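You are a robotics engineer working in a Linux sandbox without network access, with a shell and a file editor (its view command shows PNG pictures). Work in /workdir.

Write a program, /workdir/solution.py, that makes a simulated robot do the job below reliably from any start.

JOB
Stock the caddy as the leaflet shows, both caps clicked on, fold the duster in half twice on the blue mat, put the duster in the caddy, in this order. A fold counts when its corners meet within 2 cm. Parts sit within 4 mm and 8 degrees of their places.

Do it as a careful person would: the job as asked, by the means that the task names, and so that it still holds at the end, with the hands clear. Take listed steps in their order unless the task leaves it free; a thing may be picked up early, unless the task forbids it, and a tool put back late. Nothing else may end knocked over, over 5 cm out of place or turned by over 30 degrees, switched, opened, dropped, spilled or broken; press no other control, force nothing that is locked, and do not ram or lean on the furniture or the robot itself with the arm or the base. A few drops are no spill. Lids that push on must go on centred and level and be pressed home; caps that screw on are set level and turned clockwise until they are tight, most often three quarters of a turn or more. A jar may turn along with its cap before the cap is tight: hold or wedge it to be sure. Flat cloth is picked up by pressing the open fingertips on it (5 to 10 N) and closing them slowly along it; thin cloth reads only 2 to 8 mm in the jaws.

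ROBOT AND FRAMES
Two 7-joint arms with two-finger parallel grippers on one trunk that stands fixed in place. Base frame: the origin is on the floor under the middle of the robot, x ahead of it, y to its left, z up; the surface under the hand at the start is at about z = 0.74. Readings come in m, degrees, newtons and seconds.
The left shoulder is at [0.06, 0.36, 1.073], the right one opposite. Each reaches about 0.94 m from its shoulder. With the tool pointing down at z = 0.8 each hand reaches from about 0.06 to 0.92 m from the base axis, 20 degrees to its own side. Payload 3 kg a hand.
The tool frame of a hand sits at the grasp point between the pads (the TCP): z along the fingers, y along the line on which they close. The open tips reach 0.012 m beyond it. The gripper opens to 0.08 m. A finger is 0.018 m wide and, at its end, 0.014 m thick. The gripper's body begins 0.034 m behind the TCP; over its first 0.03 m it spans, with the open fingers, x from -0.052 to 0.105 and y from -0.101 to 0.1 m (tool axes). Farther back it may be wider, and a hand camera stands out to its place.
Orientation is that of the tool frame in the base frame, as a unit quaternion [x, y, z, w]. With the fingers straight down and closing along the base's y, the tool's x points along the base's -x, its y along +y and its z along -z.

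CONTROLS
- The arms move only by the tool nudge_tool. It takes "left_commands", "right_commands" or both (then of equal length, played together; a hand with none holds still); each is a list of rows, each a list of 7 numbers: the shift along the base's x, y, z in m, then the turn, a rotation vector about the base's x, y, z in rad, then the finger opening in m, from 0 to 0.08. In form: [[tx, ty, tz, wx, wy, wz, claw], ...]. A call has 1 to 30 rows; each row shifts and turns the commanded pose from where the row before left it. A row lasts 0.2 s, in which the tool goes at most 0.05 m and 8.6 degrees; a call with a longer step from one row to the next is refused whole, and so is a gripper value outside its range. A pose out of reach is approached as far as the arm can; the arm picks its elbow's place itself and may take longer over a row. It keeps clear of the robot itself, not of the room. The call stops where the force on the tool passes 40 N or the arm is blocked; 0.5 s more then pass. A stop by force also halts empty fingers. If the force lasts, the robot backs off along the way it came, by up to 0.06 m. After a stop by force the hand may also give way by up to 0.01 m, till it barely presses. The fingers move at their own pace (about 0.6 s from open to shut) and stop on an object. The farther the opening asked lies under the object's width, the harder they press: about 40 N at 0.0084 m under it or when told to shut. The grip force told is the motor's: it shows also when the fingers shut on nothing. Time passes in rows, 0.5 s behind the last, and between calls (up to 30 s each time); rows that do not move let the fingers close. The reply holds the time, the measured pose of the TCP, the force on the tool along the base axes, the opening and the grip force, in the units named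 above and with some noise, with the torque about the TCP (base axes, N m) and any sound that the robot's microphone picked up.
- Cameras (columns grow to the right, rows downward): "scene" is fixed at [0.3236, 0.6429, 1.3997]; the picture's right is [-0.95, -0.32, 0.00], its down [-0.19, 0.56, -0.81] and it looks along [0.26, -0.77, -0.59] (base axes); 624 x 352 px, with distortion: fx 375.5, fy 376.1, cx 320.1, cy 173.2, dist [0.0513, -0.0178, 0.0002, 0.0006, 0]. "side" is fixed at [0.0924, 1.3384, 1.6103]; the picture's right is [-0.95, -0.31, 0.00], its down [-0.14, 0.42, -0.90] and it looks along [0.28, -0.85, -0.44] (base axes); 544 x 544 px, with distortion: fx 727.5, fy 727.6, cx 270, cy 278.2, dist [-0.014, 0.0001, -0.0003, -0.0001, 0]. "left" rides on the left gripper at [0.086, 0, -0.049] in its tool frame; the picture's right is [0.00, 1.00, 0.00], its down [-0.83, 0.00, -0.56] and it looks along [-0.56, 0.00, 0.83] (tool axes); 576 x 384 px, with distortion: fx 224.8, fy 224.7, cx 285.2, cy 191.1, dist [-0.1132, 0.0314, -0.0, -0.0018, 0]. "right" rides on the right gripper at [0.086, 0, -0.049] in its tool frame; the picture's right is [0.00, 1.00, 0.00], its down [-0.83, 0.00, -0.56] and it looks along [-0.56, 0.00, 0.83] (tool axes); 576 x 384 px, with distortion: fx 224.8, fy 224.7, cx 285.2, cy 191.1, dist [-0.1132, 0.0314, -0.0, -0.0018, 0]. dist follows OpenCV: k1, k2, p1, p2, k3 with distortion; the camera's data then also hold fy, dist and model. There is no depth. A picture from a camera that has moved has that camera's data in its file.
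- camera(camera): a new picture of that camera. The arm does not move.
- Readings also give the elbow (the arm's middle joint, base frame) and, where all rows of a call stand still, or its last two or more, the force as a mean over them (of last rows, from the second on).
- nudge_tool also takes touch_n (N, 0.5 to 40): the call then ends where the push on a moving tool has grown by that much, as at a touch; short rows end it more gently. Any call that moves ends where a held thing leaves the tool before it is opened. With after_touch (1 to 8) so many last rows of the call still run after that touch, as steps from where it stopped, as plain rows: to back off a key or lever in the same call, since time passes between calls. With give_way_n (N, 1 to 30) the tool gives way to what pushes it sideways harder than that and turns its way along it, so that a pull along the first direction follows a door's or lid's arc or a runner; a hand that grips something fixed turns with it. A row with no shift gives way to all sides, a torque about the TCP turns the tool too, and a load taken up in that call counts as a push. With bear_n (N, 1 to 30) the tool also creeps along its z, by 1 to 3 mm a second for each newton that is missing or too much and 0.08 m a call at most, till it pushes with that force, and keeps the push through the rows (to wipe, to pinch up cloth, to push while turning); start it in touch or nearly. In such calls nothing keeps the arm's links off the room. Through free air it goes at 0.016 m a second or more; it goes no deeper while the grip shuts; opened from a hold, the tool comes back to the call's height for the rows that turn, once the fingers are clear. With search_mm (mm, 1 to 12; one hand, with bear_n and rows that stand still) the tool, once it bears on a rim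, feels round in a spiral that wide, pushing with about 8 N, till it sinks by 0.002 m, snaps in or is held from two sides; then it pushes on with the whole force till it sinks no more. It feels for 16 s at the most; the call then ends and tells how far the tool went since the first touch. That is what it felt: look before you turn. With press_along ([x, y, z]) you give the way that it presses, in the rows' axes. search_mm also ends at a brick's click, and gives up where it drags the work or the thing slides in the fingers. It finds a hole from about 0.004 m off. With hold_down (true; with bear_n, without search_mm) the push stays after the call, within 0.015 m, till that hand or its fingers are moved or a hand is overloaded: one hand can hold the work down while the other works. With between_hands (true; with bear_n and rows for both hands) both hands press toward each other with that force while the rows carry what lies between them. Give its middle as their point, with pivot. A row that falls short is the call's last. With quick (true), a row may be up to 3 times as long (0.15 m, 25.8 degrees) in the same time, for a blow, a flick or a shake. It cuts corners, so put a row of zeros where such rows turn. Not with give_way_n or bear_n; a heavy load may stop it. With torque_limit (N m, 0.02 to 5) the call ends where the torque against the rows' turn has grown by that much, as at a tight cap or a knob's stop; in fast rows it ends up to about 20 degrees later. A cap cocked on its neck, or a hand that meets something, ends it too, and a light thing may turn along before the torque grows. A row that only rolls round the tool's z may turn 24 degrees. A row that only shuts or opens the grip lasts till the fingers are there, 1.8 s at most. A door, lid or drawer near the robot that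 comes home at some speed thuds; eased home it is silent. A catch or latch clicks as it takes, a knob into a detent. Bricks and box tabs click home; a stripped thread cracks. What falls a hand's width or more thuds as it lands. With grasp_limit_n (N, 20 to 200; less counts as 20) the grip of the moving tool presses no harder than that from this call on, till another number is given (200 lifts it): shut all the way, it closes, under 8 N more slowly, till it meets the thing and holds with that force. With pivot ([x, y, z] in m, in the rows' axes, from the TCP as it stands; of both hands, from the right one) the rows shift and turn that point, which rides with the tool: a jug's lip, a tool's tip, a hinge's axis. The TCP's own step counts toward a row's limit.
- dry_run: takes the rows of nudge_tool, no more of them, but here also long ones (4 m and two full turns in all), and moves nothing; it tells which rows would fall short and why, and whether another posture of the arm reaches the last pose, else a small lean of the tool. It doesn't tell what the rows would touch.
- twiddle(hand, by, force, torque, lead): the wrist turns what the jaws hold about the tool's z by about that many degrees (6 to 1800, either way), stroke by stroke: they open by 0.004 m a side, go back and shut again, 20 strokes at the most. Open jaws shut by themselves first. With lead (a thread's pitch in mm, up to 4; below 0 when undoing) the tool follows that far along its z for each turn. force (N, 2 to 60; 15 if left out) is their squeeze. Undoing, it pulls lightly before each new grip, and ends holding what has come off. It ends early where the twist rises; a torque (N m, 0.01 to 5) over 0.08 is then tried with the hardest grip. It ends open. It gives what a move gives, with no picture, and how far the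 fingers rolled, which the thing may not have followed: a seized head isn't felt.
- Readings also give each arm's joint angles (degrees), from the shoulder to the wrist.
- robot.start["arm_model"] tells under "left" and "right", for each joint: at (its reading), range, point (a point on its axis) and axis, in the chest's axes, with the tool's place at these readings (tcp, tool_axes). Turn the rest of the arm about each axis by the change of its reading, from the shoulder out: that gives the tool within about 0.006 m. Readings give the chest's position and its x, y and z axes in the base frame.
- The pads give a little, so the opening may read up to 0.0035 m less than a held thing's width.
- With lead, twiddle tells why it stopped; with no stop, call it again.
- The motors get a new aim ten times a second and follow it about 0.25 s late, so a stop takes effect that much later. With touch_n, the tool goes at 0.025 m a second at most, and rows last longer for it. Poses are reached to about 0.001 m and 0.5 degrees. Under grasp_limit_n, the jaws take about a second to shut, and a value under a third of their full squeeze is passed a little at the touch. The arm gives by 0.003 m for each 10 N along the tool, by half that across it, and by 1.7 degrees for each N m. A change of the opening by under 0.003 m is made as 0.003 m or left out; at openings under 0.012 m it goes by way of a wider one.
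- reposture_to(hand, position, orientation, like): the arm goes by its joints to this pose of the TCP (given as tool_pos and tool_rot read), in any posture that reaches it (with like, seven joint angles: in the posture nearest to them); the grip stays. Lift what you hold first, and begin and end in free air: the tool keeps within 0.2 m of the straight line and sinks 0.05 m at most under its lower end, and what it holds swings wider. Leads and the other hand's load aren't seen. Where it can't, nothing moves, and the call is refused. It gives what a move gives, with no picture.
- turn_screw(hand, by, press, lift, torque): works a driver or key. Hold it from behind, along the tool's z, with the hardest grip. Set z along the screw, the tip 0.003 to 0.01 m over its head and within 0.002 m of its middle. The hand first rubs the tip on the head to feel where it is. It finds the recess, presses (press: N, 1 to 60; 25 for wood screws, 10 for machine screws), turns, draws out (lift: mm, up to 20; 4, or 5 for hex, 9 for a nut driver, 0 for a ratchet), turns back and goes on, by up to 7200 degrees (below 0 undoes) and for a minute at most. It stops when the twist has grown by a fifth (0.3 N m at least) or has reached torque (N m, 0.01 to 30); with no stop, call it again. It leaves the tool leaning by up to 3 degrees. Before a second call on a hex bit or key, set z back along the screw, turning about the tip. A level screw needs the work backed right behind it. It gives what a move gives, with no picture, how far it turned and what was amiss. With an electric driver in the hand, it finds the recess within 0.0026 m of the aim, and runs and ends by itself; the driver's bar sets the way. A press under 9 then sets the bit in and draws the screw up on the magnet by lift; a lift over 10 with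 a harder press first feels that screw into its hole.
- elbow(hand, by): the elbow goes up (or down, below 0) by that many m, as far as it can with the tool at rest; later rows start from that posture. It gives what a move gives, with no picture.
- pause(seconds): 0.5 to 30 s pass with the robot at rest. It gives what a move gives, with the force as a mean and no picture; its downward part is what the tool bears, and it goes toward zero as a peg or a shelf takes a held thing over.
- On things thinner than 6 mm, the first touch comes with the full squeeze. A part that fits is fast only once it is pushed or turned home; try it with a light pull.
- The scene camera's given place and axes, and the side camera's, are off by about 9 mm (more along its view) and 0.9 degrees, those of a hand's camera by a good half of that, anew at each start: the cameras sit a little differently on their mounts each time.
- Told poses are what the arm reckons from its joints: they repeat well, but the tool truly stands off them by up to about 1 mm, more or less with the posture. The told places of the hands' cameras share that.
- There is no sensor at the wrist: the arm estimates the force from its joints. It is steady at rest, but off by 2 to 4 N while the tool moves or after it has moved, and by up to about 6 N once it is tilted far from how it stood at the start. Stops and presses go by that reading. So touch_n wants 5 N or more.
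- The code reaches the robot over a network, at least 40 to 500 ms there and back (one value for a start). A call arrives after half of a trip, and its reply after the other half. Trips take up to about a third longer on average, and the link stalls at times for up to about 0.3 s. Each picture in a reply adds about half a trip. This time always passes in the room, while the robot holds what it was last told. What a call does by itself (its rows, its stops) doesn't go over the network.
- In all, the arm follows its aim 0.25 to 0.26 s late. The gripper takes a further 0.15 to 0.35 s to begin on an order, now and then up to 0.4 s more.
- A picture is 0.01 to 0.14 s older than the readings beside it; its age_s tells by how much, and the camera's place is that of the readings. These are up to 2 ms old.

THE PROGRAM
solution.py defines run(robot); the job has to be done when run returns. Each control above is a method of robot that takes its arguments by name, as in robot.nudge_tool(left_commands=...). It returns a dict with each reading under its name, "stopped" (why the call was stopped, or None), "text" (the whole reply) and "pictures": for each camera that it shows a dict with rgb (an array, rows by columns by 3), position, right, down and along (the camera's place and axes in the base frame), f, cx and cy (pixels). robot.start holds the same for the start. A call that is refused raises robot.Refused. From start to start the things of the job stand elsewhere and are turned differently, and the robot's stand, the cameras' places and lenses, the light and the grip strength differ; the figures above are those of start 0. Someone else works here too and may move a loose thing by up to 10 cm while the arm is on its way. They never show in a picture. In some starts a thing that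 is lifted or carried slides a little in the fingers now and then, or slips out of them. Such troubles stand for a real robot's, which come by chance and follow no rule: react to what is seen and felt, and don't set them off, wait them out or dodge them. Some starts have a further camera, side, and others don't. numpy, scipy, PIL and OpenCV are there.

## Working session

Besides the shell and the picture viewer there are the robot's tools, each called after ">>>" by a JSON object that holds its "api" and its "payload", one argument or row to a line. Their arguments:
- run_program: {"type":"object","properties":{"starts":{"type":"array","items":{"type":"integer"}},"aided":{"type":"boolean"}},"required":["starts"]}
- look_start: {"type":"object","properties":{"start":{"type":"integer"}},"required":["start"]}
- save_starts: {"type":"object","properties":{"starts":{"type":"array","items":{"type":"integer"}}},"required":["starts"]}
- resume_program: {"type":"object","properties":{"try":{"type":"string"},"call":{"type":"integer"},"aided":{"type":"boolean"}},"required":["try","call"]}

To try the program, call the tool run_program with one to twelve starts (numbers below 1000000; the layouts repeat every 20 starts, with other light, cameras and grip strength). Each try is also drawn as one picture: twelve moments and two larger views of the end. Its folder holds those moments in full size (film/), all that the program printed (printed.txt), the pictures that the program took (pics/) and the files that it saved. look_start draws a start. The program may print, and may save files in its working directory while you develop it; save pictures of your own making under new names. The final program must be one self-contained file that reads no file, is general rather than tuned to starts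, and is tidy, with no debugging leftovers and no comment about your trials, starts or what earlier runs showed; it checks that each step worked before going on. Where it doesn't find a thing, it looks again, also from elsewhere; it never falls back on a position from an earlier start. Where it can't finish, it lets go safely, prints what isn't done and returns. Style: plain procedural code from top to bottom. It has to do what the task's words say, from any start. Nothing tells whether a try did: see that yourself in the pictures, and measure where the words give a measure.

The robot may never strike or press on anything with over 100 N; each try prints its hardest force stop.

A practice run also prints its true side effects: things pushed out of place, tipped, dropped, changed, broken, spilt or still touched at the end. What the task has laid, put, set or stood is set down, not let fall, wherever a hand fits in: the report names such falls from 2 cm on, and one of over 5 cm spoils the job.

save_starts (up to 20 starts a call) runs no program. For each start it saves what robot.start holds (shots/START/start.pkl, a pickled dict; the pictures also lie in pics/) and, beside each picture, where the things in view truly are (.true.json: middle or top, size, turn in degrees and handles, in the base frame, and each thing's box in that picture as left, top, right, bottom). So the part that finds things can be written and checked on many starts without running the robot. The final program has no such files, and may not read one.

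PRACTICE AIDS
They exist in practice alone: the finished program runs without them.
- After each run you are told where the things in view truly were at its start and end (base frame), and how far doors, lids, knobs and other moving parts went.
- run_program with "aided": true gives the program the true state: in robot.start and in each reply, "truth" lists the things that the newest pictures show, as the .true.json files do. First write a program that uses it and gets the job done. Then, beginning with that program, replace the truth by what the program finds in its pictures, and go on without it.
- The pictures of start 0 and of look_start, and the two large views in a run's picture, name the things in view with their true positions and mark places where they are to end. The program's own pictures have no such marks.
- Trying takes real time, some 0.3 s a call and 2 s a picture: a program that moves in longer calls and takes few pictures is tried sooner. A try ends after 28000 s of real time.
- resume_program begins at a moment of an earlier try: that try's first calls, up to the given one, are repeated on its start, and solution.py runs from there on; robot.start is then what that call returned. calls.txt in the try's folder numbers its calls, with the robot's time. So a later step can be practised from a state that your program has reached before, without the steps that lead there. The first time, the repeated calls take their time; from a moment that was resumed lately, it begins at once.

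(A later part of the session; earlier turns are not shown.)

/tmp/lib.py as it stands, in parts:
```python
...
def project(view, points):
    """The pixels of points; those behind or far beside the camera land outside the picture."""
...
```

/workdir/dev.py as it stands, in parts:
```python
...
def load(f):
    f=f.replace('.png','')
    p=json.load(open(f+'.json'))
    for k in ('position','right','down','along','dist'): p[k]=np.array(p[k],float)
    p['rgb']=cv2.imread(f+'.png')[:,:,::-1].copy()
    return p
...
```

```bash
cd /workdir && cat src/e_cloth.py
```

```text
# ---------------------------------------------------------------- spreading the duster

DUSTER_SIDE = 0.272
PINCH = 0.03                     # the opening with which the fingertips are set on the cloth
WIDE_PINCH = 0.044
ANY_TURN = (0, 25, -25, 45, -45, 70, -70, 90, -90, 135, -135, 180)


def work_line(job):
    """How far from the mat's right edge the middle of the free part of the mat lies."""
    caddy = placed(grid((BLOCK_HALF[0], TRAY_MIDDLE - BLOCK_HALF[1]), (-BLOCK_HALF[1], BLOCK_HALF[1]), 0), job["caddy"])
    return max((on_mat(job, caddy)[:, 1].max() + MAT_SIZE[1]) / 2, MAT_SIZE[1] - 0.18)


def work_front(job):
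    """How far from the mat's near edge the spread duster is to begin."""
    return np.clip(on_mat(job, job["leaflet"])[0] - 0.35, 0.035, max(0.05, 0.31 - job["mat"][0]))


def park(job, hand):
    """Takes a hand out of the other's way."""
    if hand == "left":
        place = at((0.45, max(mat_point(job, 0, MAT_SIZE[1])[1] + 0.22, 0.38)), 0.3)
    else:
        place = at((0.45, job["mat"][1] + 0.14), 0.3)
    if np.linalg.norm(tool_pos(job, hand) - place) > 0.05:
        travel(job, hand, place, -70 if hand == "left" else 45)


def area_of(outline):
    return cv2.contourArea(outline.astype(np.float32), True)


def duster_outline(job, view, height):
    """The duster's outline, anticlockwise in steps of 2 mm, or None."""
    ahead, left = np.arange(-0.1, 0.62, 0.001), np.arange(-0.02, 0.9, 0.001)
    pixels = project(view, placed(grid(ahead, left, height), job["mat"])).reshape(len(ahead), len(left), 2)
    yellow = sample(view["masks"]["yellow"], pixels) > 0.5
    yellow = cv2.morphologyEx(yellow.astype(np.uint8), cv2.MORPH_OPEN, np.ones((3, 3)))
    yellow = cv2.morphologyEx(yellow, cv2.MORPH_CLOSE, np.ones((5, 5)))
    contour = max(cv2.findContours(yellow, cv2.RETR_EXTERNAL, cv2.CHAIN_APPROX_NONE)[0], key=cv2.contourArea, default=None)
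    if contour is None or cv2.contourArea(contour) < 3000:
        return None
    line = placed(np.c_[ahead[contour[:, 0, 1]], left[contour[:, 0, 0]], np.zeros(len(contour))], job["mat"])[:, :2]
    line = ndimage.gaussian_filter1d(line[::int(np.sign(area_of(line)))], 1.5, axis=0, mode="wrap")
    along = np.cumsum(np.linalg.norm(line - np.roll(line, 1, axis=0), axis=1))
    steps = np.arange(0, along[-1], 0.002)
    return np.c_[np.interp(steps, along, line[:, 0], period=along[-1]), np.interp(steps, along, line[:, 1], period=along[-1])]


def look_down(job, xy, height):
    """A view with the right hand's camera straight above this place."""
    yaw = min(165, middle_yaw("right", xy) + 110)
    return look_from(job, xy - facing(yaw, -24).apply(CAMERA_PLACE)[:2], height, yaw, -24)


def see_duster(job, level=0.002):
    """The duster's outline, which lies so high, as seen from above it."""
    park(job, "left")
    for _ in range(5):
        job["claw"]["right"] = OPEN
        view = look_down(job, job["duster"], 0.33)
        outline = duster_outline(job, view, level)
        if outline is None:
            job["duster"] = mat_point(job, 0.2, 0.6 if on_mat(job, job["duster"])[1] < 0.4 else 0.25)
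            continue
        aim, job["duster"] = job["duster"], (outline.min(axis=0) + outline.max(axis=0)) / 2
        if np.linalg.norm(job["duster"] - aim) < 0.06:
            job["view"] = view; report(job, outline)  # dev
            return outline
    raise RuntimeError("the duster was not found")


def tips_of(outline):
    """The outline's outward corners, each with how much it looks like a corner of the cloth itself."""
    def turning(reach):
        before, after = outline - np.roll(outline, reach, axis=0), np.roll(outline, -reach, axis=0) - outline
        return wrap(bearing(after.T) - bearing(before.T)), after - before

    (near, _), (middle, inward), (far, _) = turning(5), turning(11), turning(20)
    sharp = near + middle
    tips = []
    for index in np.flatnonzero((sharp == ndimage.maximum_filter1d(sharp, 15, mode="wrap")) & (middle > 25)):
        square = np.exp(-((middle[index] - 88) / 22) ** 2 - ((far[index] - middle[index] - 3) / 25) ** 2
                        - (max(middle[index] - near[index] - 8, 0) / 20) ** 2)
        tips.append({"index": index, "place": outline[index], "inward": unit(inward[index]), "turn": middle[index],
                     "corner": max(square, 0.45 * np.clip((middle[index] - 40) / 60, 0, 1))})
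    return tips


def edge_between(outline, first, second):
    """The outline from one tip to the next, and how straight it runs."""
    edge = np.roll(outline, -first["index"], axis=0)[:(second["index"] - first["index"]) % len(outline) + 1]
    bulge = (edge - edge[0]) @ heading(bearing(edge[-1] - edge[0]) - 90)
    return edge, np.exp(-(bulge.max() / 0.012) ** 2 - (bulge.min() / 0.025) ** 2)


def pair_merit(outline, first, second):
    """How much it promises to lift the duster by two tips, the second of which follows the first."""
    length = np.linalg.norm(second["place"] - first["place"])
    corners = first["corner"] + second["corner"] + 2 * first["corner"] * second["corner"]
    return ((0.1 < length < DUSTER_SIDE + 0.012) * (0.15 + corners) * (0.25 + edge_between(outline, first, second)[1])
            * (0.1 + length) * 0.6 ** (first["tried"] + second["tried"]))


def within_reach(hand, place, angles):
    """The angles, tilted toward or away from the shoulder as far as it takes to reach the place."""
    across = np.append(heading(bearing(place - SHOULDERS[hand]) - 90), 0)
    options = []
    for tilt in (0, 8, -8, 16, -16, 24, -24, 32, 40):
        yaw, pitch, roll = (Rotation.from_rotvec(tilt * across, degrees=True) * facing(*angles) * DOWN.inv()).as_euler("ZYX", degrees=True)
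        options.append(np.array([angles[0] + wrap(yaw - angles[0]), -pitch, roll]))
    return max(options, key=lambda option: min(spare_reach(hand, place, option), 0.012))


def plan_hands(job, spots, yaws, opening, turns=(0, 180)):
    """The cost and the angles with which the hands best work at their spots, near their yaws; None if they cannot."""
    points, options = obstacles(job), {}
    for hand, spot in spots.items():
        place, options[hand] = at(spot, TIP), []
        for turn, lean in grid(turns, (0, 10, 20, -10, -20, -30)):
            off_middle = wrap(yaws[hand] + turn - middle_yaw(hand, place))
            angles = np.array([middle_yaw(hand, place) + off_middle, lean, 0])
            if (min(spare_reach(hand, place + rise * UP, angles) for rise in (0, 0.08)) > 0.005
                    and room_around(job, hand, place, angles, opening, points) > 0.008):
                askew = abs(turn if len(spots) == 2 else wrap(turn, 180))
                options[hand].append((askew / 90 + abs(lean) / 60 + abs(off_middle) / 2000, angles))
        options[hand].sort(key=lambda option: option[0])
    if len(spots) == 1:
        return next(((cost, {hand: angles}) for cost, angles in options[hand]), None)
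    plans = []
    for left_cost, left in options["left"][:20]:
        balls = arm_balls("left", at(spots["left"], TIP), left)
        for right_cost, right in options["right"][:20]:
            gap = clearance("right", at(spots["right"], TIP), right, opening, balls)
            if gap > 0.01:
                plans.append((left_cost + right_cost + 25 * max(0.03 - gap, 0), {"left": left, "right": right}))
    return min(plans, key=lambda plan: plan[0], default=None)


def plan_one_hand(job, spot, yaw, opening, turns=(0, 180)):
    """The hand that best works alone at the spot and its angles, or None."""
    plans = [(plan[0] + 0.2 * (hand == "left"), hand, plan[1][hand]) for hand in HANDS
             if (plan := plan_hands(job, {hand: spot}, {hand: yaw}, opening, turns))]
    return min(plans, key=lambda plan: plan[0])[1:] if plans else None


def hover_over(job, spots, angles, opening):
    """Brings the hands just above their spots, and the other one out of the way; returns whether they got there."""
    for hand in HANDS:
        if hand not in spots:
            park(job, hand)
    for hand in sorted(spots, reverse=True):
        first = beside(spots["left"], spots["right"]) if hand == "left" and len(spots) == 2 else spots[hand]
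        if travel(job, hand, at(first, 0.1), angles[hand], opening):
            return False
    follow(job, {hand: [(at(spot, height), angles[hand]) for height in (0.1, 0.04)] for hand, spot in spots.items()}, step=0.025)
    return all(np.linalg.norm(tool_pos(job, hand)[:2] - spot) < 0.006 for hand, spot in spots.items())


def beside(left, right):
    """Where the left hand waits while the right one comes or goes."""
    away = left + 0.12 * unit(unit(left - right) + (0, 1)) - SHOULDERS["left"][:2]
    return SHOULDERS["left"][:2] + unit(away) * np.clip(np.linalg.norm(away), 0.36, 0.76)


def press_on(job, hands, force):
    """Sets the fingertips on the cloth with this force or a little more."""
    lift_to(job, hands, TIP + 0.001, step=0.005, touch_n=6)
    for _ in range(10):
        hands = [hand for hand in hands if tool_force(job, hand)[2] < force]
        rows = {}
        for hand in hands:
            push = tool_force(job, hand)[2]
            gap = np.clip(tool_pos(job, hand)[2] - TABLE - TIP - 0.002, 0, 0.003) * (push < 2.5)
            rows[hand] = [[0, 0, -down, 0, 0, 0, job["claw"][hand]] for down in (gap + 0.0003 * (force + 3 - push), 0)]
        if not rows or play(job, rows):
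            break


def lift_to(job, hands, height, **options):
    follow(job, {hand: [(at(tool_pos(job, hand), height), None)] for hand in hands}, **options)


def pinch(job, spots, angles, opening):
    """Pinches up the top layer at the spots; returns whether every hand has got hold of it."""
    if not hover_over(job, spots, angles, opening):
        return False
    for deeper in (0, 0.006, 0.012):
        empty = [hand for hand in spots if not holds_cloth(job, hand)]
        if not empty:
            break
        if deeper:
            follow(job, {hand: [(at(spots[hand] + deeper * unit(job["duster"] - spots[hand]), 0.04), None)] for hand in empty},
                   claw=opening + deeper, rest=2)
        press_on(job, empty, 6)
        closing = [[0] * 6 + [width] for width in np.linspace(opening + deeper, 0, 8)[1:]]
        shut_and_lift(job, {hand: closing for hand in empty})
    return all(holds_cloth(job, hand) for hand in spots)


def scoop(job, edges, inward, angles, depth, thick):
    """One finger of each hand holds the cloth down while the other pushes all layers of its edge up against it."""
    def pose(hand, opening):
        roll = np.degrees(thick / max(opening + 0.014, 0.032))
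        return at(edges[hand] + (depth + wider - opening / 2) * inward, -opening / 2 * np.radians(roll)), rolled(angles[hand], inward, roll)

    def row(hand, before, after):
        (start, start_angles), (end, end_angles) = pose(hand, before), pose(hand, after)
        return [*(end - start), *(facing(*end_angles) * facing(*start_angles).inv()).as_rotvec(), after]

    for wider in (0, 0.003, 0.006):
        openings = np.linspace(depth + 0.012 + 2 * wider, 0.004, 11)[[0, 0, *range(11)]]
        poses = {hand: pose(hand, openings[0]) for hand in edges if not holds_cloth(job, hand)}
        if not poses:
            break
        if wider:
            follow(job, {hand: [(at(place, 0.04), turn)] for hand, (place, turn) in poses.items()}, claw=openings[0], rest=3)
        elif not hover_over(job, {hand: poses[hand][0][:2] for hand in edges}, {hand: poses[hand][1] for hand in edges}, openings[0]):
            break
        press_on(job, poses, 6)
        shut_and_lift(job, {hand: [row(hand, *pair) for pair in zip(openings, openings[1:])] + [[0] * 7] for hand in poses})
    return all(holds_cloth(job, hand) for hand in edges)


def shut_and_lift(job, rows):
    if play(job, rows, grasp_limit_n=200):
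        set_claw(job, rows, 0)
    f = [round(tool_force(job, hand)[2]) for hand in rows]  # dev
    lift_to(job, rows, 0.034, step=0.01, rest=2)
    print("  took", job["now"]["clock"], len(next(iter(rows.values()))), {hand[0]: jaw_width(job, hand) for hand in rows}, f)  # dev


def holds_cloth(job, hand):
    return job["claw"][hand] == 0 and jaw_width(job, hand) > 0.0008


def let_go(job, hands, opening=PINCH):
    set_claw(job, hands, opening)
    lift_to(job, hands, max(0.08, *(tool_pos(job, hand)[2] - TABLE for hand in hands)), step=0.02)


def withdraw(job, hands):
    if len(hands) == 2:
        move(job, "left", at(beside(*(tool_pos(job, hand)[:2] for hand in HANDS)), max(0.12, tool_pos(job, "left")[2] - TABLE)))
    park(job, "left")


def lay_out(job, hands):
    """Lifts the held duster till it hangs free, and draws it toward the robot while it sinks onto the mat."""
    angles = {hand: tool_angles(job, hand) for hand in hands}
    middle, line = np.mean([tool_pos(job, hand)[:2] for hand in hands], axis=0), work_line(job)
    offsets = {hand: tool_pos(job, hand)[:2] - middle for hand in hands}
    both = len(hands) == 2
    turn = wrap(job["mat"][2] + 90 - bearing(offsets["left"])) if both else 0
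    length = 0.27 if both else 0.34
    front = work_front(job)
    upright = not both or np.linalg.norm(offsets["left"]) > 0.07
    far = min(on_mat(job, job["leaflet"])[0] - 0.03, front + 0.11 + length)

    def poses(centre, height, share=1):
        legs = {}
        for hand in hands:
            place = at(centre + placed([(*offsets[hand], 0)], (0, 0, share * turn))[0, :2], height)
            yaw = np.clip(angles[hand][0] + share * turn, *middle_yaw(hand, place) + np.array([-115, 115]))
            legs[hand] = place, within_reach(hand, place, np.array([yaw, *angles[hand][1:] * (1 - share * upright)]))
        return legs

    def go(way, **options):
        return follow(job, {hand: [legs[hand] for legs in way] for hand in hands}, **options)

    start = mat_point(job, front + 0.2, line)
    go([poses(middle, 0.2, 0)] + [poses(middle + k * (start - middle), length + 0.06, k) for k in (0, 0.25, 0.5, 0.75, 1)], step=0.03)
    if both:
        offsets = {hand: 0.123 * unit(offset) for hand, offset in offsets.items()}
        go([poses(start, length + 0.06)], step=0.003, touch_n=6)
        half = np.linalg.norm(tool_pos(job, "left") - tool_pos(job, "right")) / 2 - 0.003
        offsets = {hand: half * unit(offset) for hand, offset in offsets.items()}
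        print("  stretched", round(2 * half, 3), [jaw_width(job, hand) for hand in hands])  # dev
    go([poses(mat_point(job, far, line), length + 0.04)], step=0.03, rest=4)
    go([poses(mat_point(job, ahead, line), height) for ahead, height in
        ((far - 0.01, length), (front + length - 0.05, length - 0.05), (front + 0.025, 0.028))], step=0.025)
    job["duster"] = mat_point(job, front + length / 2, line)


def spot_inside(outline, place, depth=0.023):
    """The point nearest to the place that lies so deep inside the outline, or as deep as it can."""
    spots = place + grid(*[np.arange(-0.06, 0.061, 0.002)] * 2)
    depths = np.array([cv2.pointPolygonTest(outline.astype(np.float32), tuple(spot), True) for spot in spots])
    return spots[np.argmin(np.linalg.norm(spots - place, axis=1) + 4 * np.maximum(depth - depths, 0))]


def grips_for(outline, first, second):
    """The ways to take two tips, the better first: their spots, and for a scoop the way into the cloth."""
    edge, straight = edge_between(outline, first, second)
    grips = [([first["spot"], second["spot"]], None)]
    if straight > 0.3 and not first["tried"] + second["tried"] and area_of(outline) > 0.3 * DUSTER_SIDE ** 2:
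        along = (edge - edge[0]) @ unit(edge[-1] - edge[0])
        grips.insert(0, (edge[(along > 0.014) & (along < along[-1] - 0.014)][[0, -1]], heading(bearing(edge[-1] - edge[0]) + 90)))
    return grips


def choose_grip(job, outline):
    """Where the hands are to take hold of the duster next, their angles, and the way of the scoop or None for a pinch."""
    tips = tips_of(outline)
    for tip in tips:
        tip["spot"] = spot_inside(outline, tip["place"])
        tip["tried"] = sum(np.linalg.norm(tip["spot"] - spot) < 0.035 for spot in job["tried"])
    pairs = sorted(((pair_merit(outline, first, second), i, k) for i, first in enumerate(tips) for k, second in enumerate(tips)), reverse=True)
    best, grip = 0.04, None
    for merit, i, k in pairs[:8]:
        for rank, (ends, inward) in enumerate(grips_for(outline, tips[i], tips[k]) if merit > best else []):
            for left, right in (ends, ends[::-1]):
                way, spots = bearing(left - right), {"left": left, "right": right}
                if merit / (1 + rank) > best and abs(wrap(way - 90)) < 110:
                    plan = plan_hands(job, spots, {"left": way + 180, "right": way}, WIDE_PINCH, ANY_TURN if inward is None else (0, 180))
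                    worth = merit / (1 + rank + 0.2 * plan[0] + 0.002 * abs(wrap(way - 90))) if plan else 0
                    if worth > best:
                        best, grip = worth, (spots, plan[1], inward)
    print(" pairs", [round(float(m), 2) for m, i, k in pairs[:3]], round(best, 2), grip and grip[2] is not None)  # dev
    if grip:
        return grip
    middle = outline.mean(axis=0)
    for tip in sorted(tips, key=lambda tip: -0.6 ** tip["tried"] * (tip["corner"] + 8 * np.linalg.norm(tip["place"] - middle))):
        plan = plan_one_hand(job, tip["spot"], bearing(tip["inward"]), PINCH, ANY_TURN)
        if plan:
            return {plan[0]: tip["spot"]}, {plan[0]: plan[1]}, None
    raise RuntimeError("the duster is out of reach")


def lift_and_lay(job, outline):
    """Takes the duster by two tips or by one and lays it out anew, unless a scoop has caught more than one layer."""
    spots, angles, inward = choose_grip(job, outline)
    draw(job, outline, spots, angles, inward)  # dev
    if inward is None:
        pinch(job, spots, angles, PINCH)
    else:
        scoop(job, spots, inward, angles, 0.024, 0.0014)
    failed = [spot for hand, spot in spots.items() if not holds_cloth(job, hand) or (inward is not None and jaw_width(job, hand) > 0.0028)]
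    if failed:
        job["tried"] += failed
    else:
        lay_out(job, list(spots))
        job["tried"] = [tool_pos(job, hand)[:2] for hand in spots if inward is None]
    let_go(job, spots)
    withdraw(job, spots)


def corners_of(outline):
    """Where the four sides of the outline meet: near right, far right, far left, near left."""
    box = cv2.boxPoints(cv2.minAreaRect(outline.astype(np.float32))).astype(float)
    box = box[::int(np.sign(area_of(box)))]
    box = np.roll(box, -np.argmax([unit(side)[0] for side in np.roll(box, -1, axis=0) - box]), axis=0)
    lines = []
    for start, end in zip(box, np.roll(box, -1, axis=0)):
        way = bearing(end - start)
        share = (outline - start) @ heading(way) / np.linalg.norm(end - start)
        inward = (outline - start) @ heading(way + 90)
        side = outline[(np.abs(share - 0.5) < 0.36) & (inward < inward.max() / 2)]
        side = side if len(side) > 5 else np.array([start, end])
        dx, dy, x, y = cv2.fitLine(1000 * side.astype(np.float32), cv2.DIST_HUBER, 0, 0.01, 0.01).ravel()
        lines.append((-dy, dx, (dx * y - dy * x) / 1000))
    lines = np.array(lines, float)
    return np.array([np.linalg.lstsq(lines[[i - 1, i], :2], lines[[i - 1, i], 2], rcond=None)[0] for i in range(4)])


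def sides_of(corners):
    """The lengths of the right, far, left and near side."""
    return np.linalg.norm(np.roll(corners, -1, axis=0) - corners, axis=1)


def missing_at(outline, corners):
    """How far each corner lies outside the outline."""
    return np.array([-cv2.pointPolygonTest(outline.astype(np.float32), tuple(corner), True) for corner in corners])


def rolled(angles, way, roll):
    """The angles rolled so that the finger that lies toward way is the higher one."""
    return np.array([*angles[:2], roll * np.sign(heading(angles[0] + 90) @ way)])


def sweep(job, ends, ways, angles):
    """One finger holds the cloth while the other strokes it out to its edge, which turns back what lies folded over."""
    starts = {hand: ends[hand] - OPEN * ways[hand] for hand in ends}
    follow(job, {hand: [(at(starts[hand], 0.06), rolled(angles[hand], ways[hand], 1.5))] for hand in ends}, claw=0.012, rest=2)
    lift_to(job, ends, 0.03)
    press_on(job, ends, 3)
    play(job, {hand: [[*0.0034 * ways[hand], 0, 0, 0, 0, opening] for opening in np.linspace(0.0188, OPEN, 10)]
               + [[0] * 6 + [OPEN]] for hand in ends}, bear_n=4)
    lift_to(job, ends, 0.07, step=0.02)


def smooth(job, end, way):
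    """Strokes the cloth out to this point of its edge with one hand."""
    spot = end - 0.06 * way
    plan = plan_one_hand(job, spot, bearing(way) + 90, OPEN)
    if plan:
        hand, angles = plan
        park(job, HANDS[hand == "left"])
        if not travel(job, hand, at(spot, 0.08), angles, 0.012):
            sweep(job, {hand: end}, {hand: way}, {hand: angles})


def smooth_corner(job, corners, i, missing):
    way = unit(unit(corners[i] - corners[i - 1]) + unit(corners[i] - corners[i - 3]))
    smooth(job, corners[i] - max(0, 2 * missing - 0.055) * way, way)


def lies_square(job, outline):
    """Whether the duster lies nearly open and square to the mat."""
    corners = corners_of(outline)
    askew = wrap(bearing((np.roll(corners, -1, axis=0) - corners).T) - job["mat"][2], 90)
    print("  spread?", askew.round(), (1000 * missing_at(outline, corners)).round(), round(area_of(outline) / DUSTER_SIDE ** 2, 2))  # dev
    return (sides_of(corners).min() > 0.21 and np.abs(askew).max() < 15 and np.ptp(askew) < 10
            and area_of(outline) > 0.9 * area_of(corners) and missing_at(outline, corners).max() < 0.055)


def spread_duster(job):
    """Lifts, lays out and smooths the duster until it lies flat; returns its outline."""
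    strokes = 0
    for attempt in range(ROUNDS):
        outline = see_duster(job)
        if lies_square(job, outline):
            corners, leeway = corners_of(outline), 0.0003 * attempt
            missing = missing_at(outline, corners)
            whole = sides_of(corners).min() > DUSTER_SIDE - 0.012 - leeway and area_of(outline) > (DUSTER_SIDE - 0.007 - leeway) ** 2
            if whole and missing.max() < 0.006 + 0.001 * strokes + leeway:
                return outline
            ears = np.flatnonzero(missing > (0.006 if whole else (1, 0.012, 0.012, 1)))
            if len(ears) and strokes < 1 + whole:
                strokes += 1
                for i in ears:
                    smooth_corner(job, corners, i, missing[i])
                continue
        strokes = 0
        lift_and_lay(job, outline)
    raise RuntimeError("the duster does not lie flat")
```

```bash
cd /workdir && cat src/f_fold.py src/t_common.py src/t_all.py src/t_x.py src/t_points.py fs.py
```

```text
# ---------------------------------------------------------------- folding the duster and putting it away

def back_off(job):
    """Lets go of the cloth with the right hand and draws the fingers straight out of it."""
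    set_claw(job, ["right"], 0.024)
    shift(job, "right", tool_rot(job, "right").apply(-0.07 * UP), step=0.015)


def fold_once(job, outline):
    """Lifts the flat duster by its middle line and draws it onto the mat doubled; returns whether it was held all the way."""
    corners = corners_of(outline)
    across, along = corners[2:].sum(axis=0) - corners[:2].sum(axis=0), corners[1:3].sum(axis=0) - corners[::3].sum(axis=0)
    # The fold is set a little askew, which makes up for what the outer layer loses round the second fold.
    way, half = 0.45 * bearing(across) + 0.55 * (bearing(along) + 90) + 0.9, np.linalg.norm(across) / 4 - 0.02
    sides = {"left": 1, "right": -1}
    spots = {hand: corners.mean(axis=0) + side * half * heading(way) + 0.004 * heading(way + 90) for hand, side in sides.items()}
    plan = plan_hands(job, spots, {"left": way + 180, "right": way}, WIDE_PINCH, (0, 15, -15))
    done = plan is not None and pinch(job, spots, plan[1], WIDE_PINCH)
    if done:
        first, line = max(-0.05, 0.27 - job["mat"][0]), work_line(job)
        last = min(first + 0.26, on_mat(job, job["leaflet"])[0] - 0.08)
        paths = {}
        for hand, side in sides.items():
            angles = plan[1][hand] + (job["mat"][2] + 90 - way, 0, 0)
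            places = [at(mat_point(job, first + k * (last - first), line + side * half), height)
                      for k, height in ((0, 0.16), (0, 0.135), (0.45, 0.112), (0.72, 0.085), (1, 0.028))]
            paths[hand] = [(at(spots[hand], 0.16), None)] + [(place, within_reach(hand, place, angles)) for place in places]
        follow(job, {hand: path[:2] for hand, path in paths.items()}, step=0.02, rest=4)
        follow(job, {hand: path[2:] for hand, path in paths.items()}, step=0.015)
        done = all(holds_cloth(job, hand) for hand in HANDS)
        job["duster"] = mat_point(job, last - 0.06, line)
        job["tried"] = [tool_pos(job, hand)[:2] for hand in 3 * HANDS]
    let_go(job, HANDS)
    withdraw(job, HANDS)
    return done


def misfit(outline, depth, width):
    """How far the outline is from a rectangle of this size."""
    corners = corners_of(outline)
    return max(np.abs(sides_of(corners) - (depth, width, depth, width)).max(), missing_at(outline, corners).max() - 0.005)


def fold_again(job, outline, depth=0.045):
    """Lays the right end of the once folded duster on its left end; returns whether it was held all the way."""
    corners = corners_of(outline)
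    right, left = corners[:2].mean(axis=0), corners[2:].mean(axis=0)
    way = unit(left - right)
    plan = plan_hands(job, {"right": right + 0.03 * way}, {"right": bearing(way) - 90}, OPEN)
    done = plan is not None and scoop(job, {"right": right}, way, plan[1], depth, 0.0028)
    if done:
        lift_to(job, ["right"], 0.052, step=0.015, rest=2)
        start, goal, path = tool_pos(job, "right")[:2], left - (0.0135 + depth / 2) * way, []
        for k, height, roll in ((0.25, 0.068, 0), (0.55, 0.096, -8), (0.82, 0.063, -18), (1, 0.021, -25)):
            angles = rolled(plan[1]["right"], way, roll)
            path.append((at(start + k * (goal - start), height) - facing(*angles).apply(TIP * UP), angles))
        follow(job, {"right": path}, step=0.02)
        done = holds_cloth(job, "right")
        job["duster"] = left + (right - left) / 4
    back_off(job)
    return done


def tray_middle(job):
    return placed([(TRAY_MIDDLE, 0, 0)], job["caddy"])[0, :2]


def plan_entry(job):
    """The way, along the block, on which the duster is drawn into the tray, where the hand ends and its angles there."""
    points, tray = obstacles(job), tray_middle(job)
    way = heading(job["caddy"][2] + 90)
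    way = way * np.sign(way @ (tray - mat_point(job, 0.35, 0.4)))
    yaw, plans = wrap(bearing(way) + 90), []
    for beyond, lean, roll in grid((0.048, 0.043, 0.038), (0, 10, 20, -10, -20), (0, 6, 12, 18)):
        angles = rolled((yaw, lean), way, roll)
        end = tray + beyond * way - facing(*angles).apply(TIP * UP)[:2]
        places = [at(end - back * way, height) for back, height in ((0, 0.03), (0.05, 0.06), (0.17, 0.06), (0.02, 0.12))]
        room = min(min(room_around(job, "right", place, angles, 0.024, points), spare_reach("right", place, angles)) for place in places)
        plans.append((min(room, 0.012) + 0.5 * beyond - 1e-4 * (abs(lean) + roll), way, end, angles))
    print("  entry", max(plans, key=lambda plan: plan[0]))
    return max(plans, key=lambda plan: plan[0])[1:]


def draw_into_tray(job, outline):
    """Takes the folded duster by its last fold and draws it over the rim into the tray; returns whether it was held all the way."""
    corners = corners_of(outline)
    fold, yaw = corners[:2].mean(axis=0), bearing(corners[1] - corners[0])
    way, end, angles = plan_entry(job)
    plan = plan_hands(job, {"right": fold}, {"right": yaw}, OPEN, (0,))
    done = plan is not None and scoop(job, {"right": fold}, heading(yaw + 90), plan[1], 0.024, 0.0055)
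    if done:
        lift_to(job, ["right"], 0.052, step=0.015, rest=2)
        start, start_angles = tool_pos(job, "right")[:2], plan[1]["right"]
        lead = end - np.clip((end - start) @ way - 0.1, 0.17, 0.26) * way
        bend = lead + 0.4 * (start - lead) - 0.4 * max((start - lead) @ way, 0) * way
        path = [(at(bend, 0.055), start_angles), (at(lead, 0.06), (start_angles + angles) / 2), (at(end - 0.1 * way, 0.065), angles),
                (at(end - 0.04 * way, 0.06), angles), (at(end, 0.045), angles), (at(end, 0.03), angles)]
        follow(job, {"right": path}, step=0.01)
        shot(job, "right")
        done = holds_cloth(job, "right")
        job["duster"] = tray_middle(job)
    back_off(job)
    return done


def fetch_back(job):
    """Takes the duster off the caddy and lays it on the mat."""
    plan = plan_hands(job, {"right": job["duster"]}, {"right": job["caddy"][2]}, WIDE_PINCH, ANY_TURN)
    if plan and pinch(job, {"right": job["duster"]}, plan[1], WIDE_PINCH):
        lay_out(job, ["right"])
    let_go(job, ["right"])

def say(job, tag, hand='right'):
    n=job['now']
    print(tag, n['clock'], n[hand+'_tool_pos'], n[hand+'_wrist_force'], n[hand+'_gripper_width'], n[hand+'_gripper_force'], (n['stopped'] or '')[:20])
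def begin(robot):
    return {'robot': robot, 'now': robot.start, 'claw': {h: (0.0 if robot.start[h+'_gripper_force']>3 else min(0.08,robot.start[h+'_gripper_width'])) for h in HANDS}, 'T': {}, 'heard':'',
      'balance':{}, 'mount':{h:np.zeros(6) for h in HANDS}, 'parts':{}, 'stocked':[], 'bumps':[], 'tried':[], 'heap':np.zeros((0,3))}
_play = play
def play(job, rows, **o):
    s = _play(job, rows, **o)
    if s and 'as much as was asked' not in s: print('STOP', job['now']['clock'], s[:80], '' if 'held thing' in s else [(job['now'][h+'_tool_pos'],job['now'][h+'_elbow'],job['now'][h+'_joint angles']) for h in rows])
    x={k:v for k,v in job['now'].items() if not k.startswith(('left_','right_','chest','text','clock','stopped','pict','truth','arm_m','head','stops so')) and 'joints allow' not in k}
    if x: print('NOTE', job['now']['clock'], x)
    return s
def dump(job):
    print('STATE', repr({k:(job[k].round(5).tolist()) for k in ('mat','leaflet','caddy')}|{'mount':job['mount']['right'].round(4).tolist()}))
ROUNDS=16
def snap(job,cam):
    r=job['robot'].camera(camera=cam)
    for t in r.get('truth',[]):
        if t['name']=='duster': job['T']=t
    return r
_look=look
def look(job,hand):
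    real=job['robot']
    class Spy:
        def camera(self,camera):
            r=real.camera(camera=camera); job['rgb']=r['pictures'][camera]['rgb']
            for t in r.get('truth',[]):
                if t['name']=='duster': job['T']=t
            return r
    job['robot']=Spy()
    try: return _look(job,hand)
    finally: job['robot']=real
def report(job,outline):
    job['n']=job.get('n',0)+1
    Q=corners_of(outline); C=np.array(job['T'].get('own_corners',np.zeros((4,3))))[:,:2]
    gaps=[int(1000*np.linalg.norm(C[i]-C[k])) for i in range(4) for k in range(i) if np.linalg.norm(C[i]-C[k])<.1]
    print('SEE',job['n'],job['now']['clock'],job['T'].get('lies_open'),job['T'].get('top_z'),cs(job),'Q',str((Q*1000).round().astype(int).tolist()).replace(',',''),(sides_of(Q)*1000).round(),gaps)
    draw(job,outline,{},{})
def draw(job,outline,spots,angles,inward=None):
    if spots: print(' grip',{h:(spots[h].round(3).tolist(),np.round(angles[h]).tolist()) for h in spots})
    c=(outline.min(0)+outline.max(0))/2; t=np.arange(-0.2,0.2,0.00125)[:320]
    X=np.stack(np.broadcast_arrays(c[0]-t[:,None],c[1]-t[None,:],TABLE+0.002),-1)
    im=cv2.remap(job['rgb'][:,:,::-1].copy(),project(job['view'],X).astype(np.float32),None,cv2.INTER_CUBIC)
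    px=lambda p:(int(round((c[1]-p[1]+.2)*800)),int(round((c[0]-p[0]+.2)*800)))
    for p in outline[::3]: cv2.circle(im,px(p),0,(255,255,255),-1)
    for i,p in enumerate(job['T'].get('own_corners',[])): cv2.circle(im,px(p),2,(0,0,255),-1); cv2.putText(im,str(i),px(p),0,.4,(0,0,255))
    for h,p in spots.items():
        d=heading(angles[h][0]+90)*0.015; cv2.line(im,px(p-d),px(p+d),(255,0,0) if h=='left' else (0,160,0),2)
    cv2.imwrite(f"see{job['n']:02d}.png",im)
    np.savez(f"see{job['n']:02d}.npz",outline=outline,corners=np.array(job['T'].get('own_corners',[])))
def restore(job,st):
    for k in ('mat','leaflet','caddy'): job[k]=np.array(st[k])
    job['mount']['right']=np.array(st['mount']); job['stocked']=list(PARTS); job['parts']={n:(seat_of(job,n),UP) for n in PARTS}
    job['duster']=mat_point(job,0.16,0.5)

ST0={'mat':[0.40096,-0.51544,0.24],'leaflet':[0.85336,-0.1006,3.24],'caddy':[0.66621,-0.38576,-0.154],'mount':[0.5074,-0.5396,-6.2138,0.3376,0.5252,-0.4082]}
def corners(job): return np.array(job['T']['own_corners'])[:,:2]
def cs(job): return ' '.join('(%d %d %d)'%tuple(np.round((np.array(c)-(0,0,TABLE))*1000)) for c in job['T'].get('own_corners',[]))
def shot(job,*hands):
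    for h in hands: snap(job,h); job['k']=job.get('k',0)+1
    print('  C',job['now']['clock'],cs(job),[((tool_pos(job,h)-(0,0,TABLE))*1000).round().astype(int).tolist() for h in hands if h in HANDS])
ST65={'mat': [0.4012, -0.566, 0.2], 'leaflet': [0.77987, -0.16947, 0.8], 'caddy': [0.6852, -0.46599, 0.6997], 'mount': [-2.5823, 1.8713, 1.4882, 0.5059, -0.0078, -0.2412]}
ST30={'mat': [0.4488, -0.5168, -0.13333], 'leaflet': [0.86785, -0.08232, 0.13333], 'caddy': [0.61677, -0.43639, -97.46314], 'mount': [2.3467, 0.7201, 8.7258, 0.2787, -0.5084, -0.4847]}
ST31={'mat': [0.1984, -0.5168, -0.06667], 'leaflet': [0.65084, -0.12531, 0.73333], 'caddy': [0.46602, -0.38559, 0.04623], 'mount': [-2.3548, 5.9405, -3.1353, 0.3147, -0.094, -0.0953]}
ST58={'mat': [0.349, -0.5666, -0.2], 'leaflet': [0.79432, -0.18014, 0.0], 'caddy': [0.50188, -0.48377, -92.15363], 'mount': [-0.9503, -2.4721, 5.1102, -0.4904, 0.2965, -0.0078]}
def close_ups(job,o):
    c=corners_of(o); y=bearing(c[1]-c[0]); y=round(y/45)*45 if 0 else y; out={}
    for k,dy in enumerate((0,-45,-90)):
        yaw=y+dy
        if abs(yaw-middle_yaw('right',c[3]))>140: yaw+=360
        if abs(yaw-middle_yaw('right',c[3]))>140: continue
        v=look_from(job,c[3]+0.025*heading(yaw),0.075,yaw)
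        out.update({f'rgb{k}':job['rgb'],f'place{k}':v['place'],f'axes{k}':v['axes'],'lens':v['lens'],'dist':v['dist']})
    np.savez_compressed(f"close{job['n']:02d}.npz",outline=o,corners=np.array(job['T'].get('own_corners',[])),**out)
def cloth(job,tries=3,need=1):
    for _ in range(tries):
        if over_caddy(job,job['duster']): fetch_back(job)
        if not fold_once(job,spread_duster(job)): continue
        o=see_duster(job); m=misfit(o,0.136,0.276); print('FOLD1',round(m,3))
        if m>0.014 or not fold_again(job,o): continue
        o=see_duster(job); m=misfit(o,0.137,0.139); print('FOLD2',round(m,3))
        if m>0.02: continue
        for k in range(3):
            ok=draw_into_tray(job,o); o=see_duster(job,0.006 if ok else 0.002)
            if ok or over_caddy(job,job['duster']): break
        print('TRAY',ok,round(misfit(o,0.137,0.139),3),(np.abs(in_caddy(job,o)-(TRAY_MIDDLE,0)).max(0)*1000).round()); close_ups(job,o)
        need-=1
        if need<=0 or job['now']['clock']>1300: break
    print('END')
def resumed(robot):
    job=begin(robot); job['t0']=min(POINTS,key=lambda t:abs(t-robot.start['clock'])); restore(job,POINTS[job['t0']]); dump(job)
    job['duster']=(tool_pos(job,'right')+tool_rot(job,'right').apply(CAMERA_PLACE))[:2]
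    return job
def rel(job):
    snap(job,'right'); C=np.array(job['T']['own_corners'])*1000; print('   rel',(C[:,1]-C[2,1]).round(),(C[:,0]-C[2,0]).round(),C[:,2]-740,'trail',round(C[2,1]-1000*tool_pos(job,'right')[1]),jaw_width(job,'right'))

def run(robot):
    job = begin(robot)
    try:
        survey(job)
        for name in PARTS:
            stock_part(job, name)
        dump(job); print('STOCKED', job['now']['clock'])
        cloth(job)
    except RuntimeError as e: print('FAILED', e)
    print(' '*2500)
def run(robot):
    job=resumed(robot)
    if FLAT:
        lift_to(job,HANDS,.1); withdraw(job,HANDS); job['duster']=np.array([.446,.018]); fold_once(job,see_duster(job))
    o=see_duster(job)
    fold_again(job,o,D); rel(job)
    o=see_duster(job)
    smooth_corner(job,corners_of(o),3,0); rel(job)
    o=see_duster(job)
    draw_into_tray(job,o); rel(job)
    o=see_duster(job,.006)
    print(' '*2500)
POINTS={}
POINTS[436.1]={'mat': [0.4012, -0.5668, 0.0], 'leaflet': [0.8682, -0.3038, 1.6], 'caddy': [0.66623, -0.43673, -0.09877], 'mount': [2.2221, 0.7397, 5.2716, -0.0115, -0.45, 0.4077]} # 031_start36 call 188
POINTS[368.2]={'mat': [0.3988, -0.5152, 0.0], 'leaflet': [0.84747, -0.1882, -2.93333], 'caddy': [0.6666, -0.38523, 0.06448], 'mount': [3.1656, -7.4316, -4.9054, -0.2062, -0.1084, -0.0921]} # 031_start32 call 172
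POINTS[457.1]={'mat': [0.4988, -0.5164, 0.0], 'leaflet': [0.9083, -0.0524, -9.1], 'caddy': [0.72464, -0.42785, -40.12002], 'mount': [1.7521, 0.685, 6.2023, -0.3024, -0.4449, 0.1615]} # 031_start62 call 206
POINTS[417.8]={'mat': [0.3988, -0.5152, 0.0], 'leaflet': [0.84747, -0.1882, -2.93333], 'caddy': [0.6666, -0.38523, 0.06448], 'mount': [3.1656, -7.4316, -4.9054, -0.2062, -0.1084, -0.0921]} # 036_start32 call 189
POINTS[462.4]={'mat': [0.3988, -0.5152, 0.0], 'leaflet': [0.84747, -0.1882, -2.93333], 'caddy': [0.6666, -0.38523, 0.06448], 'mount': [3.1656, -7.4316, -4.9054, -0.2062, -0.1084, -0.0921]} # 044_start32 call 207
POINTS[400.0]={'mat': [0.1988, -0.5152, -0.12], 'leaflet': [0.65959, -0.19562, -5.72], 'caddy': [0.46571, -0.38507, 0.11036], 'mount': [0.4564, 2.1526, -7.9185, 0.5992, 0.2102, 0.7867]} # 057_start24 call 171
# fs.py prefixes : true corner gaps after fold 1, fold 2 and in the tray
import sys,glob,re,numpy as np
for pre in sys.argv[1:]:
  for d in sorted(glob.glob('runs/'+pre+'*')):
    L=open(d+'/printed.txt').read().split('\n'); out=d[5:].replace('start',''); sees=[]; took=''
    for l in L:
        if l.startswith('SEE'):
            C=np.array([list(map(int,m.split())) for m in re.findall(r'\((-?\d+ -?\d+ -?\d+)\)',l)],float)
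            Q=np.array(re.findall(r'-?\d+',l.split('Q')[1])[:8],float).reshape(4,2); sees.append((C,Q,l.split()[1]))
        if l.startswith('  took'): took=re.findall(r"'r': ([\d.]+)",l)
        if l.startswith('FOLD1'):
            C,Q,n=sees[-1]; C0=sees[-2][0]
            if not len(C): continue
            near=np.argsort(C0[:,0])[:2]; far=np.argsort(C0[:,0])[2:]
            BR,BL=near[np.argsort(C0[near,1])]; AR,AL=far[np.argsort(C0[far,1])]
            out+=f"\n  F1 #{n} {l[6:]} z0 {C0[[AL,BL,BR,AR],2].astype(int)} L{(C[BL]-C[AL]).astype(int)} R{(C[BR]-C[AR]).astype(int)}"
        if l.startswith(('FOLD2','TRAY','TIDY')):
            C,Q,n=sees[-1]
            if not len(C): continue
            k=np.argmin(np.linalg.norm(Q-C[:,:2].mean(0),axis=1)); u=Q[k-1]-Q[k]; u/=np.linalg.norm(u); R=np.array([[*u,0],[-u[1],u[0],0],[0,0,1]])
            D=((C[[BL,BR,AR]]-C[AL])@R.T).round().astype(int); G=C[:,None]-C
            S=np.roll(np.linalg.norm(np.roll(Q,-1,0)-Q,axis=1),3-k).round().astype(int)
            out+=f"\n  {l[:5]} #{n} w{took and took[0]} {' '.join(str(x.tolist()).replace(',','') for x in D)} sides{S} xy {np.linalg.norm(G[...,:2],axis=2).max():.0f} 3d {np.linalg.norm(G,axis=2).max():.0f}"
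    print(out)
```

```bash
cd /workdir && ls runs/*/close*.npz runs/*/*/close*.npz 2>/dev/null; python fs.py 057 059 060 2>/dev/null; cat dev.py | head -40
```

```text
runs/052_start33/close06.npz
runs/052_start33/close07.npz
runs/052_start33/close22.npz
runs/052_start33/close23.npz
runs/052_start34/close06.npz
runs/052_start34/close07.npz
runs/052_start82/close07.npz
runs/052_start82/close08.npz
runs/052_start82/close15.npz
runs/052_start82/close16.npz
runs/057_start24/close08.npz
runs/057_start25/close14.npz
runs/057_start38/close07.npz
runs/057_start41/close07.npz
runs/057_start51/close08.npz
runs/057_start56/close08.npz
runs/057_start57/close20.npz
runs/057_start90/close07.npz
057_24
  F1 #6 0.006 z0 [ 2 13  1  1] L[ 6  6 14] R[-7  8 -1]
  FOLD2 #7 w0.0107 [0 5 8] [3 16 9] [8 12 11] sides[139 138 140 144] xy 16 3d 19
  TRAY  #8 w0.0104 [0 6 7] [3 9 8] [2 -3 10] sides[135 138 140 150] xy 12 3d 12
057_25
  F1 #12 0.002 z0 [10  1 12  1] L[-6  2  1] R[2 2 6]
  FOLD2 #13 w0.0042 [-6 0 1] [-3 17 1] [-2 -26 23] sides[138 142 140 141] xy 43 3d 48
  TRAY  #14 w0.0039 [-3 0 1] [0 8 4] [-1 -37 21] sides[140 137 139 143] xy 45 3d 48
057_38
  F1 #5 0.003 z0 [ 1  2 11  1] L[-2 -3  2] R[1 5 9]
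  FOLD2 #6 w0.0129 [0 -3 2] [2 13 6] [0 7 11] sides[138 135 139 140] xy 16 3d 17
  TRAY  #7 w0.0095 [0 -1 2] [3 9 7] [1 -5 5] sides[137 140 138 144] xy 14 3d 14
057_41
  F1 #5 0.008 z0 [8 3 2 6] L[16  8  1] R[-7  9  5]
  FOLD2 #6 w0.0038 [16 9 1] [-3 17 11] [1 0 21] sides[137 134 140 152] xy 20 3d 26
  TRAY  #7 w0.0049 [14 6 1] [-2 7 5] [-3 0 12] sides[141 135 141 148] xy 18 3d 21
057_51
  F1 #6 0.005 z0 [1 8 1 1] L[-5 -3  6] R[-3  0  0]
  FOLD2 #7 w0.0035 [-5 -3 5] [-6 5 11] [-2 -7 9] sides[136 137 141 139] xy 13 3d 13
  TRAY  #8 w0.0073 [-3 -2 5] [-4 2 11] [0 -11 9] sides[132 137 146 141] xy 13 3d 14
057_56
  F1 #6 0.013 z0 [1 1 1 1] L[-7 -8  2] R[-5 -8  1]
  FOLD2 #7 w0.0032 [-11 -12 0] [-16 5 2] [-3 -16 18] sides[141 136 140 144] xy 25 3d 30
  TRAY  #8 w0.0042 [-13 -12 -1] [-15 -6 1] [-7 -26 12] sides[141 134 141 151] xy 27 3d 30
057_57
  F1 #7 0.017 z0 [1 1 1 2] L[22 23 -8] R[-9 15 -5]
  F1 #18 0.005 z0 [ 5  9  9 12] L[ 1 -5 11] R[-9  0  9]
  FOLD2 #19 w0.0038 [0 -6 10] [5 6 25] [15 -10 28] sides[138 129 135 139] xy 19 3d 33
  TRAY  #20 w0.0068 [-1 -4 6] [1 3 4] [10 -11 15] sides[137 136 135 145] xy 17 3d 21
057_90
  F1 #5 0.003 z0 [1 5 1 1] L[-3  0  2] R[-3  3  3]
  FOLD2 #6 w0.0033 [-1 -2 1] [0 12 2] [2 1 11] sides[136 140 142 149] xy 14 3d 14
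  TRAY  #7 w0.0033 [-1 -1 1] [2 6 5] [-1 -12 13] sides[135 139 143 143] xy 18 3d 20
059_32
060_24
import json,cv2,numpy as np,glob
def load(f):
    f=f.replace('.png','')
    p=json.load(open(f+'.json'))
    for k in ('position','right','down','along','dist'): p[k]=np.array(p[k],float)
    p['rgb']=cv2.imread(f+'.png')[:,:,::-1].copy()
    return p
def K(p): return np.array([[p['f'],0,p['cx']],[0,p['fy'],p['cy']],[0,0,1]])
def proj(p,X):
    X=np.asarray(X,float); A=np.array([p['right'],p['down'],p['along']])
    c=(X-p['position'])@A.T; x=c[...,0]/c[...,2]; y=c[...,1]/c[...,2]; r=x*x+y*y
    k1,k2,p1,p2,k3=p['dist']; g=1+k1*r+k2*r*r+k3*r**3
    return np.stack([p['f']*(x*g+2*p1*x*y+p2*(r+2*x*x))+p['cx'],p['fy']*(y*g+p1*(r+2*y*y)+2*p2*x*y)+p['cy']],-1)
def ortho(p,c,z,half,res):
    t=np.arange(-half,half,res)
    X=np.stack(np.broadcast_arrays(c[0]-t[:,None],c[1]-t[None,:],z),-1)
    uv=proj(p,X).astype(np.float32)
    return cv2.remap(p['rgb'],uv[...,0],uv[...,1],cv2.INTER_CUBIC)
def ray(p,uv):
    x=cv2.undistortPoints(np.array(uv,float).reshape(-1,1,2),K(p),p['dist']).reshape(2)
    d=x[0]*p['right']+x[1]*p['down']+p['along']; return d/np.linalg.norm(d)
def tri(obs):
    A=np.zeros((3,3));b=np.zeros(3)
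    for p,uv in obs:
        d=ray(p,uv);M=np.eye(3)-np.outer(d,d);A+=M;b+=M@p['position']
    return np.linalg.solve(A,b)
import types,pickle
from scipy.spatial.transform import Rotation
def lib(*names):
    m=types.ModuleType('m'); src=''.join(open(f).read() for f in sorted(glob.glob('src/[a-s]_*.py')))
    open('/tmp/lib.py','w').write(src); exec(compile(src,'/tmp/lib.py','exec'),m.__dict__); return m
_A=np.array([[0,1,0],[-0.827,0,-0.5622],[-0.5622,0,0.827]])
def newjob(): return {'now':{},'balance':{},'mount':{'left':np.zeros(6),'right':np.zeros(6)},'parts':{}}
def view_of(S,job,f,w=0.08):
    p=load(f); h='left' if 'left' in f else 'right'
    Rm=Rotation.from_matrix(np.array([p['right'],p['down'],p['along']]).T@_A)
    job['now'].update({h+'_tool_pos':p['position']-Rm.apply([0.0855,0,-0.0488]),h+'_tool_rot':Rm.as_quat(),h+'_gripper_width':w})
    v=S.make_view(job,h,p); v['rgb']=p['rgb']; return v
def truths(s):
    T={}
```

```bash
cd /workdir && cat > cv.py <<'E'
import sys,glob,numpy as np,cv2,dev
S=dev.lib()
rows=[]
for f in sys.argv[2:]:
    z=np.load(f); ims=[]
    for k in range(3):
        if f'rgb{k}' not in z: ims.append(np.zeros((300,300,3),np.uint8)); continue
        v={'place':z[f'place{k}'],'axes':z[f'axes{k}'],'lens':z['lens'],'dist':z['dist']}
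        P=S.project(v,z['corners']); c=P.mean(0); h=50
        M=np.array([[3,0,150-3*c[0]],[0,3,150-3*c[1]]])
        im=cv2.warpAffine(z[f'rgb{k}'][:,:,::-1].copy(),M,(300,300),flags=cv2.INTER_CUBIC)
        if sys.argv[1]=='1':
          for p in P: cv2.circle(im,tuple((3*(p-c)+150).astype(int)),2,(0,0,255),-1)
        ims.append(im)
    rows.append(np.vstack(ims))
cv2.imwrite('v/a.png',np.hstack(rows))
E
python cv.py 1 runs/057_start{24,25,41,56,90}/close*.npz
```

```text
(no output)
```

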